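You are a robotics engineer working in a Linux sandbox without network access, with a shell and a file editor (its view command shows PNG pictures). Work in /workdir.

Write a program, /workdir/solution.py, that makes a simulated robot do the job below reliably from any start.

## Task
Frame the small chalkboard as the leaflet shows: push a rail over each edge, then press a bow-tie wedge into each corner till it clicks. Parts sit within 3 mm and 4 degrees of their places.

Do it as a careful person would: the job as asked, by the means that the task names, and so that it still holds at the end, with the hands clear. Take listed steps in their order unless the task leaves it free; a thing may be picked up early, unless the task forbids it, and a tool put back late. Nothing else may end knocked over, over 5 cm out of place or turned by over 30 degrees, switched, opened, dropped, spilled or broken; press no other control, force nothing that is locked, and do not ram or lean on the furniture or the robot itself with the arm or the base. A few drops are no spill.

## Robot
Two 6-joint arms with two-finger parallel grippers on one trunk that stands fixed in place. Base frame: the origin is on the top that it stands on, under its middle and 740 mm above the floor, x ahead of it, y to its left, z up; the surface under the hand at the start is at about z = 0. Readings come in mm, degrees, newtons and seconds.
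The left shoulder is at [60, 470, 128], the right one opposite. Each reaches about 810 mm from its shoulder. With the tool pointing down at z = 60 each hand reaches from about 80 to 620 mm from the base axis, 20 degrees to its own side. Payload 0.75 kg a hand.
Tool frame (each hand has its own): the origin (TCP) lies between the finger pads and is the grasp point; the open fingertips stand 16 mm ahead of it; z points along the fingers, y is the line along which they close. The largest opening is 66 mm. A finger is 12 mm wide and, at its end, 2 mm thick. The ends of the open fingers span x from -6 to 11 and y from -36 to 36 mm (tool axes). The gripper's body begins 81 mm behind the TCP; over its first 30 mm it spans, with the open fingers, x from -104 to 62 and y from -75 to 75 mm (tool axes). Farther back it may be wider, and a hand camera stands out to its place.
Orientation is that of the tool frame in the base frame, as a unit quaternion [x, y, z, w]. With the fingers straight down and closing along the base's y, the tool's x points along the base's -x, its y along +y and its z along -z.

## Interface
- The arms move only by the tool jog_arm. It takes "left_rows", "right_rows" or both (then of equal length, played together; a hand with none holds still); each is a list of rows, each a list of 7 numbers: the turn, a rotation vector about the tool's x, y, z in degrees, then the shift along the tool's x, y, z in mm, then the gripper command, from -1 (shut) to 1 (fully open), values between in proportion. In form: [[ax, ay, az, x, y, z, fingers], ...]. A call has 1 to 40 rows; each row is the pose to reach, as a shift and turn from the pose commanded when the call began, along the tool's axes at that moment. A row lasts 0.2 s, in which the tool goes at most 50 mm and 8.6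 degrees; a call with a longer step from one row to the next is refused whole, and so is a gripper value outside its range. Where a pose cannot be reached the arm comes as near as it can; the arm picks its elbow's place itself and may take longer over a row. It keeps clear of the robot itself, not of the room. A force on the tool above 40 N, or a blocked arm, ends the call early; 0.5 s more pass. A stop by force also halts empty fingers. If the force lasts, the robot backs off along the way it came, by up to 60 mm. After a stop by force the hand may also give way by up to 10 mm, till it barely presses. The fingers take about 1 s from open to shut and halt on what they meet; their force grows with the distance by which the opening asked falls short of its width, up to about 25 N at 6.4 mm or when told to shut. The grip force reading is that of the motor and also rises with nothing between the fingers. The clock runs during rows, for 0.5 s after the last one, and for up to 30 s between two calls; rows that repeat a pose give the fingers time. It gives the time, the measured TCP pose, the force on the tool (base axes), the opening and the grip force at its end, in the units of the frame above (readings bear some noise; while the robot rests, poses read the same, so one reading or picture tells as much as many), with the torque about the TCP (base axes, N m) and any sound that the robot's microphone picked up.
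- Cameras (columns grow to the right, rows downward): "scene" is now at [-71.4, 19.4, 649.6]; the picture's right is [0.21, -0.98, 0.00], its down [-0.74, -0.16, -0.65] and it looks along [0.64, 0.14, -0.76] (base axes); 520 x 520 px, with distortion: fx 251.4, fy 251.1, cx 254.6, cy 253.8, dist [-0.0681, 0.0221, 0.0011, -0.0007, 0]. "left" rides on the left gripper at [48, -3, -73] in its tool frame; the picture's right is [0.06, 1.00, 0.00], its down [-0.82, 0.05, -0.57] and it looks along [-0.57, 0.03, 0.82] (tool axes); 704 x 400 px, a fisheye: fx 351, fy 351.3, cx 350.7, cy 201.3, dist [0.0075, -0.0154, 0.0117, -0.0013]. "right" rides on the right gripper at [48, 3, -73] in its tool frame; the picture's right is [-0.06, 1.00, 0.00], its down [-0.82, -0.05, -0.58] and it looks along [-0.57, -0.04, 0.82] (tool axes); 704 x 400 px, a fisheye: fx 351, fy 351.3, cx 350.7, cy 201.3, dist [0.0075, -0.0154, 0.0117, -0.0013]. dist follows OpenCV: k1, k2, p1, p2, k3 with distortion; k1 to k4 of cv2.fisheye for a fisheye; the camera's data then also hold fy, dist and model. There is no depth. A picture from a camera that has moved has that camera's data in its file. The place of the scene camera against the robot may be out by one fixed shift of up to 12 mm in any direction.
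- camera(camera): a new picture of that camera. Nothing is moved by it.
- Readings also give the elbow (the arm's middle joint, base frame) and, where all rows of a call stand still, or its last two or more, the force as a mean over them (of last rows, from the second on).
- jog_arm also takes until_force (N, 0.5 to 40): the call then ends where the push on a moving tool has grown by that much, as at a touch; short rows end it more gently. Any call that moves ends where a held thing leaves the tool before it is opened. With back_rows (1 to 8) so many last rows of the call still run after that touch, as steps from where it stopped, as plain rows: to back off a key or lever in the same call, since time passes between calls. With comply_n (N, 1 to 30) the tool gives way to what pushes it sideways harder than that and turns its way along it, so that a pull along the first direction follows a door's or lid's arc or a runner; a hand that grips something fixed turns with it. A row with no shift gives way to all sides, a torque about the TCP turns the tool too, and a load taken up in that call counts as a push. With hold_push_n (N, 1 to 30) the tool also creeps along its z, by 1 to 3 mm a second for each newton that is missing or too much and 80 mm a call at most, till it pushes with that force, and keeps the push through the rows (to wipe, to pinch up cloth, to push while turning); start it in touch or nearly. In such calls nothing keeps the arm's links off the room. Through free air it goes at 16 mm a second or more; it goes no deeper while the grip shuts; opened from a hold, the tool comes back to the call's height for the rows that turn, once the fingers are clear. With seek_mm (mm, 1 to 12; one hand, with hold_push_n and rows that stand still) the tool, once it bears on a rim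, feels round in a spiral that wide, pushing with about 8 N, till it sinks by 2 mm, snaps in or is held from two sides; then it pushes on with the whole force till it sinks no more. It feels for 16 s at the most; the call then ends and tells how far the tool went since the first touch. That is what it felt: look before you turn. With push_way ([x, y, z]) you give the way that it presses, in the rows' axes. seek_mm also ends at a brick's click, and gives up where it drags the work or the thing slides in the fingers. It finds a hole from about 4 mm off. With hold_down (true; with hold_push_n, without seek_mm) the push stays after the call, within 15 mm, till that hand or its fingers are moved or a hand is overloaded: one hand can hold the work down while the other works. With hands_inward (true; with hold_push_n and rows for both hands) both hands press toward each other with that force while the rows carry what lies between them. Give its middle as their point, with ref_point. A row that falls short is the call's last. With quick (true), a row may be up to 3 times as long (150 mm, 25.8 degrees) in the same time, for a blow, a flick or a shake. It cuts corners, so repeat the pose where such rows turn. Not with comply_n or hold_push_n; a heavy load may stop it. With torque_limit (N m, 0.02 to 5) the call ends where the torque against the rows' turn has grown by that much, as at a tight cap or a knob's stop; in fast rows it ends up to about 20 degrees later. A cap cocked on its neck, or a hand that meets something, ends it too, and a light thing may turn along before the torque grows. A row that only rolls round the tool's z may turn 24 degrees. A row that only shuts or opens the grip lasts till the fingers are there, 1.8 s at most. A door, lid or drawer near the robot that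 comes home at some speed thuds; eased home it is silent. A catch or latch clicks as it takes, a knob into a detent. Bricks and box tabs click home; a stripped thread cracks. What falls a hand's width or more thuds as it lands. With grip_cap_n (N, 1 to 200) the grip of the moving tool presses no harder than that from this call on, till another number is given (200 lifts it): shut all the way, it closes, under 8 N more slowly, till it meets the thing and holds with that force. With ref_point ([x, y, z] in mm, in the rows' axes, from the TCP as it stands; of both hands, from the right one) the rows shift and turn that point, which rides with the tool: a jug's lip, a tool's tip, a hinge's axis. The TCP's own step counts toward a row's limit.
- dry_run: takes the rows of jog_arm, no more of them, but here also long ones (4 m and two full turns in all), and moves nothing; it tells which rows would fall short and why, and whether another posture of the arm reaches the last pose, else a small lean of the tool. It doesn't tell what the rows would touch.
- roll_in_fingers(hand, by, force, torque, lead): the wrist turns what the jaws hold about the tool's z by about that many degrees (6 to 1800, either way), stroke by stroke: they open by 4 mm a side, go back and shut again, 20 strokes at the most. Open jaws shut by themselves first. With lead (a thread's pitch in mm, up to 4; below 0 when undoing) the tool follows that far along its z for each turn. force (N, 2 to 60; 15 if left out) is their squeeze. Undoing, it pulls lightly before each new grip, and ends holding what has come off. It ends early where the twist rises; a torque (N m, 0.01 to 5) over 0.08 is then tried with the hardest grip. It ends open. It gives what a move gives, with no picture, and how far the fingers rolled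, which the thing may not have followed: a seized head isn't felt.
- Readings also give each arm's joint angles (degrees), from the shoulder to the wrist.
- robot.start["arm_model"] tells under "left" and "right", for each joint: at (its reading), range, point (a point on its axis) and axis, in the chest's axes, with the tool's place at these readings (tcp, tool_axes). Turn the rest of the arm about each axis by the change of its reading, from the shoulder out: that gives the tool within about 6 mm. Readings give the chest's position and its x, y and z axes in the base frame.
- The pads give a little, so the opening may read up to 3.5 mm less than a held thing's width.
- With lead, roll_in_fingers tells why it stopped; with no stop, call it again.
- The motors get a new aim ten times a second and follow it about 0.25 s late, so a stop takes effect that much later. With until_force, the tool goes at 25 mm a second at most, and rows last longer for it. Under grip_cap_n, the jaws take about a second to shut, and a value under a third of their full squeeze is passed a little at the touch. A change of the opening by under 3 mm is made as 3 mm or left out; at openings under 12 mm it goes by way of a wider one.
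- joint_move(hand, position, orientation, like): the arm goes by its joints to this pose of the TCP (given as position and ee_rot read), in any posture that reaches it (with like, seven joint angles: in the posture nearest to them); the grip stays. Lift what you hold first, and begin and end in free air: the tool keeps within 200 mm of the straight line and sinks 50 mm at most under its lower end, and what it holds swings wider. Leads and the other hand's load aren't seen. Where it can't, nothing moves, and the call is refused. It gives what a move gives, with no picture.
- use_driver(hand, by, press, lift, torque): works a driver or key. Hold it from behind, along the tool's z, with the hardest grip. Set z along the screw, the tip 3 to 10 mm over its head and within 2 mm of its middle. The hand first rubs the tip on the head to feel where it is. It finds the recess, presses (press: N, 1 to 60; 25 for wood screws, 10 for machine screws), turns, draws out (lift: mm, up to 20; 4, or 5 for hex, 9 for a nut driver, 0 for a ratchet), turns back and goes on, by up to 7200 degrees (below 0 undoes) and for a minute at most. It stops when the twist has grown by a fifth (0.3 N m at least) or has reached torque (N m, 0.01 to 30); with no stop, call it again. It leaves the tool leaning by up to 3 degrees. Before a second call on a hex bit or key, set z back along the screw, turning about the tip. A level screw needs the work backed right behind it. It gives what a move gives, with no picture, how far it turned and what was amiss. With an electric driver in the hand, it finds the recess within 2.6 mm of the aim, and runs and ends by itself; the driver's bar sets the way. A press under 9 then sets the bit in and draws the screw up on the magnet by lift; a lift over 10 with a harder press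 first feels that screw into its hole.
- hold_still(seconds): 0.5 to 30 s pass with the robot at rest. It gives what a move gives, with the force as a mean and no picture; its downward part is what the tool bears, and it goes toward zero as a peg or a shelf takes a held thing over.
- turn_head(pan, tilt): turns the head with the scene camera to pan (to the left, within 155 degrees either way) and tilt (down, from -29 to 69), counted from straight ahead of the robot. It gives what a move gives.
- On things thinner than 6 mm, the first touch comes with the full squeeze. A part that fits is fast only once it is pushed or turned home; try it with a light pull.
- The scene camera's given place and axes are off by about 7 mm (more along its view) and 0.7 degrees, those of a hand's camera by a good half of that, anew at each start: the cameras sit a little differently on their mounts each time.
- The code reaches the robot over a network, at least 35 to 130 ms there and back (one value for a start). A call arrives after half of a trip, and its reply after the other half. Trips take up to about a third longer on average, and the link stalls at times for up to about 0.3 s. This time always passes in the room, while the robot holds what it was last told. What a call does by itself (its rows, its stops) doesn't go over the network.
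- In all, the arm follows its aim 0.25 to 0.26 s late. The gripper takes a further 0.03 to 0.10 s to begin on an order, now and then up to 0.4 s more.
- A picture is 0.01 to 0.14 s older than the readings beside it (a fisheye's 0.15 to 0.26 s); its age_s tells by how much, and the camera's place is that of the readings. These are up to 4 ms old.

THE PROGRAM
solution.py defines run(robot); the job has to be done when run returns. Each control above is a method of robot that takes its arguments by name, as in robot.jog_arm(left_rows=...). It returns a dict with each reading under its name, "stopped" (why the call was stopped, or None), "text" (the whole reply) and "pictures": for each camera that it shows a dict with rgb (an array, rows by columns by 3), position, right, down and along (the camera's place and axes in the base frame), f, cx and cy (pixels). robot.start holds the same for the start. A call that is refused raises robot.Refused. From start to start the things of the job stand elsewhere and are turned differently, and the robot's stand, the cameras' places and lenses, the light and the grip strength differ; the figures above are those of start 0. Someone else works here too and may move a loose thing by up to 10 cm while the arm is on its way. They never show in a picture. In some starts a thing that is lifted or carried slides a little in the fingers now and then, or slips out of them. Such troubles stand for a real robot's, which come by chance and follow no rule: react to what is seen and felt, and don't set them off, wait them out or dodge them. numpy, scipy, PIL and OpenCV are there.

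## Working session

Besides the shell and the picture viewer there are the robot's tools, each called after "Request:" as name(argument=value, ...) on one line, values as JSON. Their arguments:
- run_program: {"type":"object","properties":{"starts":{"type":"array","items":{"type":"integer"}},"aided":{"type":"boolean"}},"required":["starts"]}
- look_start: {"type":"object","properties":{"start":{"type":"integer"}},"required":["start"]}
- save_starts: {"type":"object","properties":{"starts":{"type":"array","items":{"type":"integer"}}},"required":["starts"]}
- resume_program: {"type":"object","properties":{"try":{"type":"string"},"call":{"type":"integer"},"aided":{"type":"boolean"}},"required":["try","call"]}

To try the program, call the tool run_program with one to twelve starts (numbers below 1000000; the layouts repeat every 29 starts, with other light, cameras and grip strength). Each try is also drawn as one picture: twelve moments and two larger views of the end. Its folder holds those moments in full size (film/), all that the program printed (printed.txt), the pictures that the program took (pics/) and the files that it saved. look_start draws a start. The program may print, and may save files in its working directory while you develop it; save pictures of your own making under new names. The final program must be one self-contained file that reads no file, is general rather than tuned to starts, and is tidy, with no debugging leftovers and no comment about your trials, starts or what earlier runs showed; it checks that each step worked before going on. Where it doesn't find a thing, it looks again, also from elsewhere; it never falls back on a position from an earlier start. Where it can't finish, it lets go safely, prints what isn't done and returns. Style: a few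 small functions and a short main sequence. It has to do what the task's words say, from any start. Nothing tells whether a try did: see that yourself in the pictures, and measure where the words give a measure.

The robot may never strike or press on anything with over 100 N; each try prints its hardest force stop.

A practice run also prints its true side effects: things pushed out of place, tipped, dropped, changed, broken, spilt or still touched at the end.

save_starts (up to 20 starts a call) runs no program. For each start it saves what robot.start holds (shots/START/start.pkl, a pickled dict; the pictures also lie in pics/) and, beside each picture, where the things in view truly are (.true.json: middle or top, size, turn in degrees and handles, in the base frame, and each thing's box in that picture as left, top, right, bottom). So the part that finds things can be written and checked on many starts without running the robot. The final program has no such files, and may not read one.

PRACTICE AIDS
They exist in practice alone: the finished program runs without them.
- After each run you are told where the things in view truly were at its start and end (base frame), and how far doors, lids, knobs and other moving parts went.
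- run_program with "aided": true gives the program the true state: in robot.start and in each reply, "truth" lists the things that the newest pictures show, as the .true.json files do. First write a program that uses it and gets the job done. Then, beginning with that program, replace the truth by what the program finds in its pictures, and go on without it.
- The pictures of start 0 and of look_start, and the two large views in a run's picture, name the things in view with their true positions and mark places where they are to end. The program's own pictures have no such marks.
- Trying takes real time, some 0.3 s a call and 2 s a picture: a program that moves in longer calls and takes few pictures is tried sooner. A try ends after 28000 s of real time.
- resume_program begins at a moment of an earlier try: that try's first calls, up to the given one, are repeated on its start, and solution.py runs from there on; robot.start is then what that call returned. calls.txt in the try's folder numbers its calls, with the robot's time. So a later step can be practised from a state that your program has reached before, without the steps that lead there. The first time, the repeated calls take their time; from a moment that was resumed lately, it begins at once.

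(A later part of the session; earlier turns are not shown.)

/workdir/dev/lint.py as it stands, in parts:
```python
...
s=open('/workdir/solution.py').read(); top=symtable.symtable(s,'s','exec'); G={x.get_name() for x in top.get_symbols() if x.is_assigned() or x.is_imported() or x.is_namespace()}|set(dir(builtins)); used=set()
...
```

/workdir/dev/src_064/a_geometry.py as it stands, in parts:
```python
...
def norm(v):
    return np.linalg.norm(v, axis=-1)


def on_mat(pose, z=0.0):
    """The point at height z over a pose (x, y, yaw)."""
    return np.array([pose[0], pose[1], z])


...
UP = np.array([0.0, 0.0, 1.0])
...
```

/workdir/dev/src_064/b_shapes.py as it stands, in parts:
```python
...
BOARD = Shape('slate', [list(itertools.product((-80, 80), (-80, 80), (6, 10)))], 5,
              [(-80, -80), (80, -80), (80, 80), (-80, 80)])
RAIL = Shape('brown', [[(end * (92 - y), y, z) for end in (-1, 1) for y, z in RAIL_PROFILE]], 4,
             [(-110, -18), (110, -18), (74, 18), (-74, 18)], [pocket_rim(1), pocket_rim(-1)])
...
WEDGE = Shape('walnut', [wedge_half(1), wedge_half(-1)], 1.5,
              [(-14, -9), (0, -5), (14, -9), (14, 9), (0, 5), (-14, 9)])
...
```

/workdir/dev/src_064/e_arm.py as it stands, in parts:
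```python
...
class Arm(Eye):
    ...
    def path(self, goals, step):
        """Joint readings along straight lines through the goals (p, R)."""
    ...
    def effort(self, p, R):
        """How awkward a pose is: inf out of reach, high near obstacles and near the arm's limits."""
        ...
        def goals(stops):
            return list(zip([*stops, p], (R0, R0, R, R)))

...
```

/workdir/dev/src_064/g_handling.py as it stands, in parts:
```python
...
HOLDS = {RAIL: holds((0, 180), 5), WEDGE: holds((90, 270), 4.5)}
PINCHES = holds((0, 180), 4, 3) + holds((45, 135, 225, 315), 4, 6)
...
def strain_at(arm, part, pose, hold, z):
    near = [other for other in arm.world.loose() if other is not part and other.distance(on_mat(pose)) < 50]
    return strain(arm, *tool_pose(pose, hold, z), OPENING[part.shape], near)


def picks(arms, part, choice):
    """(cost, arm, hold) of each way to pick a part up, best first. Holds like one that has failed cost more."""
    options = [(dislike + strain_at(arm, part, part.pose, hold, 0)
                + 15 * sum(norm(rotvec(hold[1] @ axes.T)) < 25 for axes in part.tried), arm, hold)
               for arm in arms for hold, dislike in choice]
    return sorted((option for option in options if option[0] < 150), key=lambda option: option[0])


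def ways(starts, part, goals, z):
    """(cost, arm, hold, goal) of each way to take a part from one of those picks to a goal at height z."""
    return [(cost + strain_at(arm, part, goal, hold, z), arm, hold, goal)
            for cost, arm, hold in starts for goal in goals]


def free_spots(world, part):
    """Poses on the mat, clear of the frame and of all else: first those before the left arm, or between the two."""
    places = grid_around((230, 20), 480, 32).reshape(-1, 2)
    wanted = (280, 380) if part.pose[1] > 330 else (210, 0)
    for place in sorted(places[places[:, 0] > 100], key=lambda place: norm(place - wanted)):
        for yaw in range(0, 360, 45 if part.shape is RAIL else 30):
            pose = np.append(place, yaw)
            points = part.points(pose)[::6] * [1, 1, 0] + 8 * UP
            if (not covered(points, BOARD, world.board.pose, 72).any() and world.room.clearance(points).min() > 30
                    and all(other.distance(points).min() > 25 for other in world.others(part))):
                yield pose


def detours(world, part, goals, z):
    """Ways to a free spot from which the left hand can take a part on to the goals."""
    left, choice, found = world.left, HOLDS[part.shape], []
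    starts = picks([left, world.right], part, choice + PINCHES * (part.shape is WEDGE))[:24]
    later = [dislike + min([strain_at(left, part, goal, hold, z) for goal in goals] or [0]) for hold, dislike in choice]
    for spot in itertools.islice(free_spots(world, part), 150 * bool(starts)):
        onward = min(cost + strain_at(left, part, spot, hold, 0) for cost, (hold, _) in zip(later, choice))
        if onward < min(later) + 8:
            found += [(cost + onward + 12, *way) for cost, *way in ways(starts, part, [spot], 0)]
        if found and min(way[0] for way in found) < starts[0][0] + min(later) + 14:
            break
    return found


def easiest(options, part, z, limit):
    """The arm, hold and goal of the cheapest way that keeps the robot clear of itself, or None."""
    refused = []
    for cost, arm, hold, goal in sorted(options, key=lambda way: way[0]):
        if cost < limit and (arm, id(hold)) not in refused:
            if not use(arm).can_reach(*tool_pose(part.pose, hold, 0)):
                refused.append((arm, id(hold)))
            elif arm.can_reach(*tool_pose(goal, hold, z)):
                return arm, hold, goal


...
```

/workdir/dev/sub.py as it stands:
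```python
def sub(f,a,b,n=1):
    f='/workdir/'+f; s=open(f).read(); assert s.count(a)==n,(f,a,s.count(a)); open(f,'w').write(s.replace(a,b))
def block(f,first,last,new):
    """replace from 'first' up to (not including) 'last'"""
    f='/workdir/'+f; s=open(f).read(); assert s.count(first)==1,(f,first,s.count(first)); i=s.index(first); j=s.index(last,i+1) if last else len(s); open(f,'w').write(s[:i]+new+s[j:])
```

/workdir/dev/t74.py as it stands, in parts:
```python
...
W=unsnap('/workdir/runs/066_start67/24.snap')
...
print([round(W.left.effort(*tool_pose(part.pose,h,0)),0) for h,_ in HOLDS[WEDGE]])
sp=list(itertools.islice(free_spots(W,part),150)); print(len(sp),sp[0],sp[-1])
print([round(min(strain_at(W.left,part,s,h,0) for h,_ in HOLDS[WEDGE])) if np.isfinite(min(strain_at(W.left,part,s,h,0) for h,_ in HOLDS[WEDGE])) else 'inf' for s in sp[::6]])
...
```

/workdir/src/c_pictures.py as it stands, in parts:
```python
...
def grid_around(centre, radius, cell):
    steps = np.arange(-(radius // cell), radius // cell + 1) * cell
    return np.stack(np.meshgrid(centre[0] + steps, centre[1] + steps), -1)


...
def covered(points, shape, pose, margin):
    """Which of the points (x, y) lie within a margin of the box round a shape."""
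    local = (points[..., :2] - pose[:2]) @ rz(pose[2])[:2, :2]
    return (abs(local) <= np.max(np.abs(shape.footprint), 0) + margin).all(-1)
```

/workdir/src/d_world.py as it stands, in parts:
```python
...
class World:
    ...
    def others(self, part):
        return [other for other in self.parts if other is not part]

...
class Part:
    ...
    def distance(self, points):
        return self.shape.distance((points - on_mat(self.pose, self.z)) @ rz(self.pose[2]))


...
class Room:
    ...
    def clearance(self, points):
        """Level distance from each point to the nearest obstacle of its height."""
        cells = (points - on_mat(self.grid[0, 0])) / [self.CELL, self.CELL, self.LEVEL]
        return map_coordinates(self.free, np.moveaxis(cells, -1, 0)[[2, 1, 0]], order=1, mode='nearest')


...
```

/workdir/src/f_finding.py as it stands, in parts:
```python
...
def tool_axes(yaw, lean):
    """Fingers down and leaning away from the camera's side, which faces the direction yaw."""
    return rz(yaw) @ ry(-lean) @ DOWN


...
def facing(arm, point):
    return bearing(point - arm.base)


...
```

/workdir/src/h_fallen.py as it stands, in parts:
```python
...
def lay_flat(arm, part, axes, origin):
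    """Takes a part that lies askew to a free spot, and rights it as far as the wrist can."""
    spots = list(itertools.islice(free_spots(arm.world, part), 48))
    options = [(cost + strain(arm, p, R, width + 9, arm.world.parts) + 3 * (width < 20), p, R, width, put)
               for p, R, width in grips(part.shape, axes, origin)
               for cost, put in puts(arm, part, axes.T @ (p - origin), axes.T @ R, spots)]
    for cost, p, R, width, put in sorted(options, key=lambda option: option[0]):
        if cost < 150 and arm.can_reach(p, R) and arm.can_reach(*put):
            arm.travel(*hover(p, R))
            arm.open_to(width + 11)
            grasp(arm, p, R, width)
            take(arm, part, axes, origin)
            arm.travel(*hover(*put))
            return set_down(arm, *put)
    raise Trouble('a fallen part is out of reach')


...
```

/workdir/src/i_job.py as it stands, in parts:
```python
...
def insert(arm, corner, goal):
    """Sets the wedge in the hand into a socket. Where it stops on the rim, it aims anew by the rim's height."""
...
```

```bash
cd /workdir; sed -n 1,100p src/f_finding.py; grep -n "def tool_axes" -A8 src/*.py; grep -n "def facing" -A5 src/*.py; cd dev; python t74.py
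```

```text
# ---------------------------------------------------------------- finding the parts

def tool_axes(yaw, lean):
    """Fingers down and leaning away from the camera's side, which faces the direction yaw."""
    return rz(yaw) @ ry(-lean) @ DOWN


def view(arm, target, yaw, lean, distance):
    """A picture of a point from some distance, or None if the arm cannot get there."""
    R = tool_axes(yaw, lean)
    p = target - R @ (distance * ry(-22) @ UP + arm.mount[0])
    if arm.effort(p, R) < 10 and arm.can_reach(p, R):
        arm.travel(p, R)
        return arm.picture()


def facing(arm, point):
    return bearing(point - arm.base)


def calibrate(arm):
    """Finds the arm's errors from its fingertips and from several views of the board."""
    world, good = arm.world, 0
    arm.open_to(66)
    if not arm.find_fingers([world.robot.start['pictures'][arm.name], arm.picture().data]):
        raise Trouble(f'the {arm.name} camera does not show the fingers')
    if arm is world.left:
        views = [(0, 0, 270), (-50, 0, 230), (-110, 0, 230), (-160, 0, 240), (-60, 15, 230), (50, -10, 230)]
    else:
        ahead = facing(arm, world.board.pose)
        views = [(ahead + side, lean, distance) for side, lean, distance in [
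            (0, 30, 380), (-28, 35, 430), (-28, 25, 330), (0, 10, 300), (28, 25, 330), (28, 35, 430)]]
    for yaw, lean, distance in views:
        picture = view(arm, on_mat(world.board.pose, 10), yaw, lean, distance)
        if picture:
            _, pose = next(search(picture, BOARD, world.board.pose, 80, cell=3))
            good += arm.measure(picture, 24, offset=(pose - world.board.pose)[:2])
    if good < 2:
        raise Trouble(f'the {arm.name} camera does not find the board')
    arm.calibrated = True


def use(arm):
    """Gets an arm ready for work, with the other one out of its way."""
    (arm.world.right if arm is arm.world.left else arm.world.left).park()
    if not arm.calibrated:
        calibrate(arm)
    return arm


def find_board(world):
    world.right.park()
    world.left.park()
    for pan, tilt in HEAD_VIEWS:
        picture = world.head.picture(pan, tilt)
        score, pose = next(search(picture, BOARD, np.array([330, 150]), 400, cell=3))
        if score > 0.55:
            world.board = Part(world, BOARD, [*pose[:2], wrap(pose[2], 90)])
            world.head.measure(picture, 4)
            world.room = Room(picture, [world.board])
            use(world.left)
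            return
    raise Trouble('the board was not found')


def pictures_of_mat(world):
    """Pictures from the head and then, for as long as more are asked for, from the hands."""
    for pan, tilt in HEAD_VIEWS:
        yield world.head.picture(pan, tilt)
    for arm, x, y in [(world.left, 350, 100), (world.left, 450, 400), (world.left, 250, 350), (world.left, 320, 600),
                      (world.left, 170, 100), (world.right, 250, -180), (world.right, 470, -170)]:
        target = np.array([x, y, 0.0])
        yield view(use(arm), target, facing(arm, target), 0, 300)


def follow_board(world, picture):
    """Notices if the board has been moved; its rails then count as loose."""
    before = world.board.pose
    score, pose = next(search(picture, BOARD, before, 130, cell=3))
    pose[2] = before[2] + wrap(pose[2] - before[2], 90)
    # A rail hides an edge, which makes the board seem to lie farther from it.
    railed = any(part.shape is RAIL and norm((part.pose - before)[:2]) < 115 for part in world.parts)
    if score > 0.45 and misfit(world.board, pose) > (20 if railed else 11):
        for part in [*world.wedges.values(), world.board]:
            part.put(shifted(pose, *relative(part.pose, before)), 6)
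        world.rails = {}
        world.head.measure(picture, 4)
        raise Trouble('the board has been moved')


def survey(world):
    """Finds all the loose parts anew. A rail that lies at an edge of the board counts as that edge's."""
    world.right.park()
    world.left.park()
    pictures = filter(None, pictures_of_mat(world))
    overview = next(pictures)
    follow_board(world, overview)
    earlier = world.loose()
    world.parts = [part for part in world.parts if part not in earlier]
    for picture in itertools.chain([overview], pictures):
src/f_finding.py:3:def tool_axes(yaw, lean):
src/f_finding.py-4-    """Fingers down and leaning away from the camera's side, which faces the direction yaw."""
src/f_finding.py-5-    return rz(yaw) @ ry(-lean) @ DOWN
src/f_finding.py-6-
src/f_finding.py-7-
src/f_finding.py-8-def view(arm, target, yaw, lean, distance):
src/f_finding.py-9-    """A picture of a point from some distance, or None if the arm cannot get there."""
src/f_finding.py-10-    R = tool_axes(yaw, lean)
src/f_finding.py-11-    p = target - R @ (distance * ry(-22) @ UP + arm.mount[0])
src/f_finding.py:17:def facing(arm, point):
src/f_finding.py-18-    return bearing(point - arm.base)
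src/f_finding.py-19-
src/f_finding.py-20-
src/f_finding.py-21-def calibrate(arm):
src/f_finding.py-22-    """Finds the arm's errors from its fingertips and from several views of the board."""
62 [(0, 'left'), (0, 'left'), (2, 'left'), (2, 'left'), (2, 'left'), (2, 'left'), (3, 'left'), (3, 'left'), (4, 'left'), (4, 'left')]
[np.float64(0.0), np.float64(0.0), np.float64(0.0), np.float64(0.0), np.float64(0.0), np.float64(0.0), np.float64(0.0), np.float64(0.0), np.float64(0.0), np.float64(0.0), np.float64(0.0), np.float64(0.0), np.float64(0.0), np.float64(0.0)]
150 [ 198 -204    0] [ 230 -268  270]
[4, 4, 'inf', 'inf', 3, 3, 2, 2, 2, 2, 'inf', 'inf', 'inf', 'inf', 'inf', 'inf', 'inf', 'inf', 'inf', 'inf', 'inf', 'inf', 'inf', 'inf', 'inf']
[(np.int64(102), np.int64(-236)), (np.int64(102), np.int64(-204)), (np.int64(134), np.int64(-236)), (np.int64(134), np.int64(-204)), (np.int64(166), np.int64(-236)), (np.int64(166), np.int64(-204)), (np.int64(198), np.int64(-268)), (np.int64(198), np.int64(-236)), (np.int64(198), np.int64(-204)), (np.int64(230), np.int64(-268)), (np.int64(230), np.int64(-236)), (np.int64(230), np.int64(-204)), (np.int64(358), np.int64(-204)), (np.int64(390), np.int64(-172))]
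```

```bash
cd /workdir; python - <<'E'
import sys; sys.path.insert(0,'dev')
from sub import *
block('src/g_handling.py','def free_spots','def easiest','''def free_spots(arm, part):
    """Poses in an arm's reach, clear of the frame and of all else: first those before the left arm, or between both."""
    world, places = arm.world, grid_around((230, 20), 480, 32).reshape(-1, 2)
    wanted = (280, 380) if part.pose[1] > 330 else (210, 0)
    for place in sorted(places[places[:, 0] > 100], key=lambda place: norm(place - wanted)):
        if min(arm.effort(on_mat(place, 20), tool_axes(facing(arm, on_mat(place)), a)) for a in (0, 20)) == np.inf:
            continue
        for yaw in range(0, 360, 45 if part.shape is RAIL else 30):
            pose = np.append(place, yaw)
            points = part.points(pose)[::6] * [1, 1, 0] + 8 * UP
            if (not covered(points, BOARD, world.board.pose, 72).any() and world.room.clearance(points).min() > 30
                    and all(other.distance(points).min() > 25 for other in world.others(part))):
                yield pose


def detours(world, part, goals, z):
    """Ways to a free spot from which the left hand can take a part on to the goals. A long search settles for less."""
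    left, choice, found = world.left, HOLDS[part.shape], []
    starts = picks([left, world.right], part, choice + PINCHES * (part.shape is WEDGE))[:24]
    later = [dislike + min([strain_at(left, part, goal, hold, z) for goal in goals] or [0]) for hold, dislike in choice]
    for k, spot in enumerate(free_spots(left, part) if starts else []):
        onward = min(cost + strain_at(left, part, spot, hold, 0) for cost, (hold, _) in zip(later, choice))
        if onward < min(later) + 8:
            found += [(cost + onward + 12, *way) for cost, *way in ways(starts, part, [spot], 0)]
        if found and min(way[0] for way in found) < starts[0][0] + min(later) + 14 + max(0, k - 150):
            break
    return found


''')
sub('src/h_fallen.py','free_spots(arm.world, part)','free_spots(arm, part)')
E
cd dev; sed -i 's/free_spots(W,part)/free_spots(W.left,part)/' t74.py; cat >> t74.py <<'E'
import time; t=time.time(); d=detours(W,part,[],0); print(len(d),time.time()-t); print([(round(c),a.name,g) for c,a,h,g in sorted(d,key=lambda w:w[0])[:5]])
for A in W.left,W.right:
  print([[ 'x' if A.effort(on_mat((x,y),20),tool_axes(facing(A,on_mat((x,y))),a))==np.inf else '.' for a in (-20,0,20)] for x,y in [(110,450),(140,450),(170,450),(200,450),(110,330),(110,300),(200,-100),(200,-150),(200,-200),(200,-250)]])
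E
python t74.py; grep -n "def facing" -A2 ../src/f_finding.py; grep -n "facing(" ../src/*.py
```

```text
62 [(0, 'left'), (0, 'left'), (2, 'left'), (2, 'left'), (2, 'left'), (2, 'left'), (3, 'left'), (3, 'left'), (4, 'left'), (4, 'left')]
[np.float64(0.0), np.float64(0.0), np.float64(0.0), np.float64(0.0), np.float64(0.0), np.float64(0.0), np.float64(0.0), np.float64(0.0), np.float64(0.0), np.float64(0.0), np.float64(0.0), np.float64(0.0), np.float64(0.0), np.float64(0.0)]
150 [102 308   0] [486 372  90]
[0, 0, 0, 0, 0, 0, 0, 0, 0, 0, 0, 0, 0, 0, 0, 5, 5, 0, 0, 0, 0, 31, 31, 0, 0]
[(np.int64(102), np.int64(308)), (np.int64(166), np.int64(372)), (np.int64(198), np.int64(372)), (np.int64(198), np.int64(404)), (np.int64(198), np.int64(436)), (np.int64(230), np.int64(372)), (np.int64(230), np.int64(404)), (np.int64(230), np.int64(436)), (np.int64(262), np.int64(372)), (np.int64(262), np.int64(404)), (np.int64(422), np.int64(372)), (np.int64(422), np.int64(404)), (np.int64(454), np.int64(372)), (np.int64(486), np.int64(372))]
24 0.18601584434509277
[(14, 'left', array([102, 308,   0])), (15, 'left', array([102, 308,   0])), (17, 'left', array([102, 308,   0])), (19, 'left', array([102, 308,   0])), (19, 'left', array([102, 308,   0]))]
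[['.', '.', 'x'], ['.', '.', 'x'], ['.', '.', 'x'], ['.', '.', '.'], ['.', '.', '.'], ['.', '.', '.'], ['x', 'x', '.'], ['x', 'x', '.'], ['x', 'x', 'x'], ['x', 'x', 'x']]
[['x', 'x', 'x'], ['x', 'x', 'x'], ['x', 'x', 'x'], ['x', 'x', 'x'], ['x', 'x', 'x'], ['x', 'x', 'x'], ['.', '.', '.'], ['.', '.', '.'], ['.', '.', '.'], ['.', '.', '.']]
17:def facing(arm, point):
18-    return bearing(point - arm.base)
19-
../src/f_finding.py:17:def facing(arm, point):
../src/f_finding.py:30:        ahead = facing(arm, world.board.pose)
../src/f_finding.py:73:        yield view(use(arm), target, facing(arm, target), 0, 300)
../src/g_handling.py:111:        if min(arm.effort(on_mat(place, 20), tool_axes(facing(arm, on_mat(place)), a)) for a in (0, 20)) == np.inf:
../src/h_fallen.py:72:        picture = view(arm, target, facing(arm, target) + side, lean, 210 if part.shape is WEDGE else 280)
../src/h_fallen.py:105:        radial = abs(np.sin(np.radians(bearing(put[1][:, 1]) - facing(arm, spot))))
../src/i_job.py:154:    top = on_mat(socket, WEDGE_TOP) - 0.7 * rz(facing(arm, socket))[:, 0]
```

```bash
cd /workdir; python - <<'E'
import sys; sys.path.insert(0,'dev')
from sub import *
block('src/g_handling.py','def free_spots','def easiest','''def free_spots(world, part):
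    """Poses on the mat, clear of the frame and of all else: first those before the left arm, or between the two."""
    places = grid_around((230, 20), 480, 32).reshape(-1, 2)
    wanted = (280, 380) if part.pose[1] > 330 else (210, 0)
    for place in sorted(places[places[:, 0] > 100], key=lambda place: norm(place - wanted)):
        for yaw in range(0, 360, 45 if part.shape is RAIL else 30):
            pose = np.append(place, yaw)
            points = part.points(pose)[::6] * [1, 1, 0] + 8 * UP
            if (not covered(points, BOARD, world.board.pose, 72).any() and world.room.clearance(points).min() > 30
                    and all(other.distance(points).min() > 25 for other in world.others(part))):
                yield pose


def detours(world, part, goals, z):
    """Ways to a free spot from which the left hand can take a part on to the goals. A long search settles for less."""
    left, choice, found = world.left, HOLDS[part.shape], []
    starts = picks([left, world.right], part, choice + PINCHES * (part.shape is WEDGE))[:24]
    later = [dislike + min([strain_at(left, part, goal, hold, z) for goal in goals] or [0]) for hold, dislike in choice]
    for k, spot in enumerate(free_spots(world, part) if starts else []):
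        onward = min(cost + strain_at(left, part, spot, hold, 0) for cost, (hold, _) in zip(later, choice))
        if onward < min(later) + 15:
            found += [(cost + onward + 12, *way) for cost, *way in ways(starts, part, [spot], 0)]
        if found and min(way[0] for way in found) < starts[0][0] + min(later) + max(14, k / 10):
            break
    return found


''')
sub('src/h_fallen.py','''    spots = list(itertools.islice(free_spots(arm, part), 48))
''','''    spots = list(itertools.islice((spot for spot in free_spots(arm.world, part)
                                   if arm.effort(on_mat(spot, 20), tool_axes(facing(arm, spot), 10)) < 20), 48))
''')
E
cd dev; sed -i 's/free_spots(W.left,part)/free_spots(W,part)/' t74.py; cat >> t74.py <<'E'
for A in W.left,W.right:
  print(sorted({tuple(map(int,s[:2])) for s in itertools.islice((spot for spot in free_spots(W, part) if A.effort(on_mat(spot, 20), tool_axes(facing(A, spot), 10)) < 20), 48)}))
E
python t74.py | tail -7; cd ..; ./build.sh dev/hooks.py; python dev/lint.py
```

```text
[(np.int64(102), np.int64(-236)), (np.int64(102), np.int64(-204)), (np.int64(134), np.int64(-236)), (np.int64(134), np.int64(-204)), (np.int64(166), np.int64(-236)), (np.int64(166), np.int64(-204)), (np.int64(198), np.int64(-268)), (np.int64(198), np.int64(-236)), (np.int64(198), np.int64(-204)), (np.int64(230), np.int64(-268)), (np.int64(230), np.int64(-236)), (np.int64(230), np.int64(-204)), (np.int64(358), np.int64(-204)), (np.int64(390), np.int64(-172))]
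432 0.7772517204284668
[(27, 'left', array([ 134, -204,    0])), (27, 'left', array([ 134, -204,  180])), (29, 'left', array([ 134, -204,    0])), (29, 'left', array([ 134, -204,  180])), (29, 'left', array([ 102, -204,    0]))]
[['.', '.', 'x'], ['.', '.', 'x'], ['.', '.', 'x'], ['.', '.', '.'], ['.', '.', '.'], ['.', '.', '.'], ['x', 'x', '.'], ['x', 'x', '.'], ['x', 'x', 'x'], ['x', 'x', 'x']]
[['x', 'x', 'x'], ['x', 'x', 'x'], ['x', 'x', 'x'], ['x', 'x', 'x'], ['x', 'x', 'x'], ['x', 'x', 'x'], ['.', '.', '.'], ['.', '.', '.'], ['.', '.', '.'], ['.', '.', '.']]
[(230, 372), (230, 404), (262, 372), (262, 404), (422, 372)]
[(134, -204), (166, -204), (198, -204), (230, -204)]
1777 solution.py
undefined LAST in fit
undefined LAST in measure
undefined LAST in ms
undefined LAST in lm
undefined SNAP in unsnap
undefined LAST in fit
undefined LAST in measure
undefined LAST in ms
undefined LAST in lm
undefined SNAP in unsnap
```

```bash
cd /workdir; python - <<'E'
import sys; sys.path.insert(0,'dev')
from sub import *
sub('src/g_handling.py','for k, spot in enumerate(free_spots(world, part) if starts else []):','for spot in free_spots(world, part) if starts else []:')
sub('src/g_handling.py','max(14, k / 10)','max(14, len(found) / 200)')
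E
cd dev; python t74.py | tail -6 | head -2; cd ..; ./build.sh dev/hooks.py
```

```text
456 0.884864330291748
[(14, 'left', array([102, 308,   0])), (15, 'left', array([102, 308,   0])), (17, 'left', array([102, 308,   0])), (19, 'left', array([102, 308,   0])), (19, 'left', array([102, 308,   0]))]
1777 solution.py
undefined LAST in fit
undefined LAST in measure
undefined LAST in ms
undefined LAST in lm
undefined SNAP in unsnap
```

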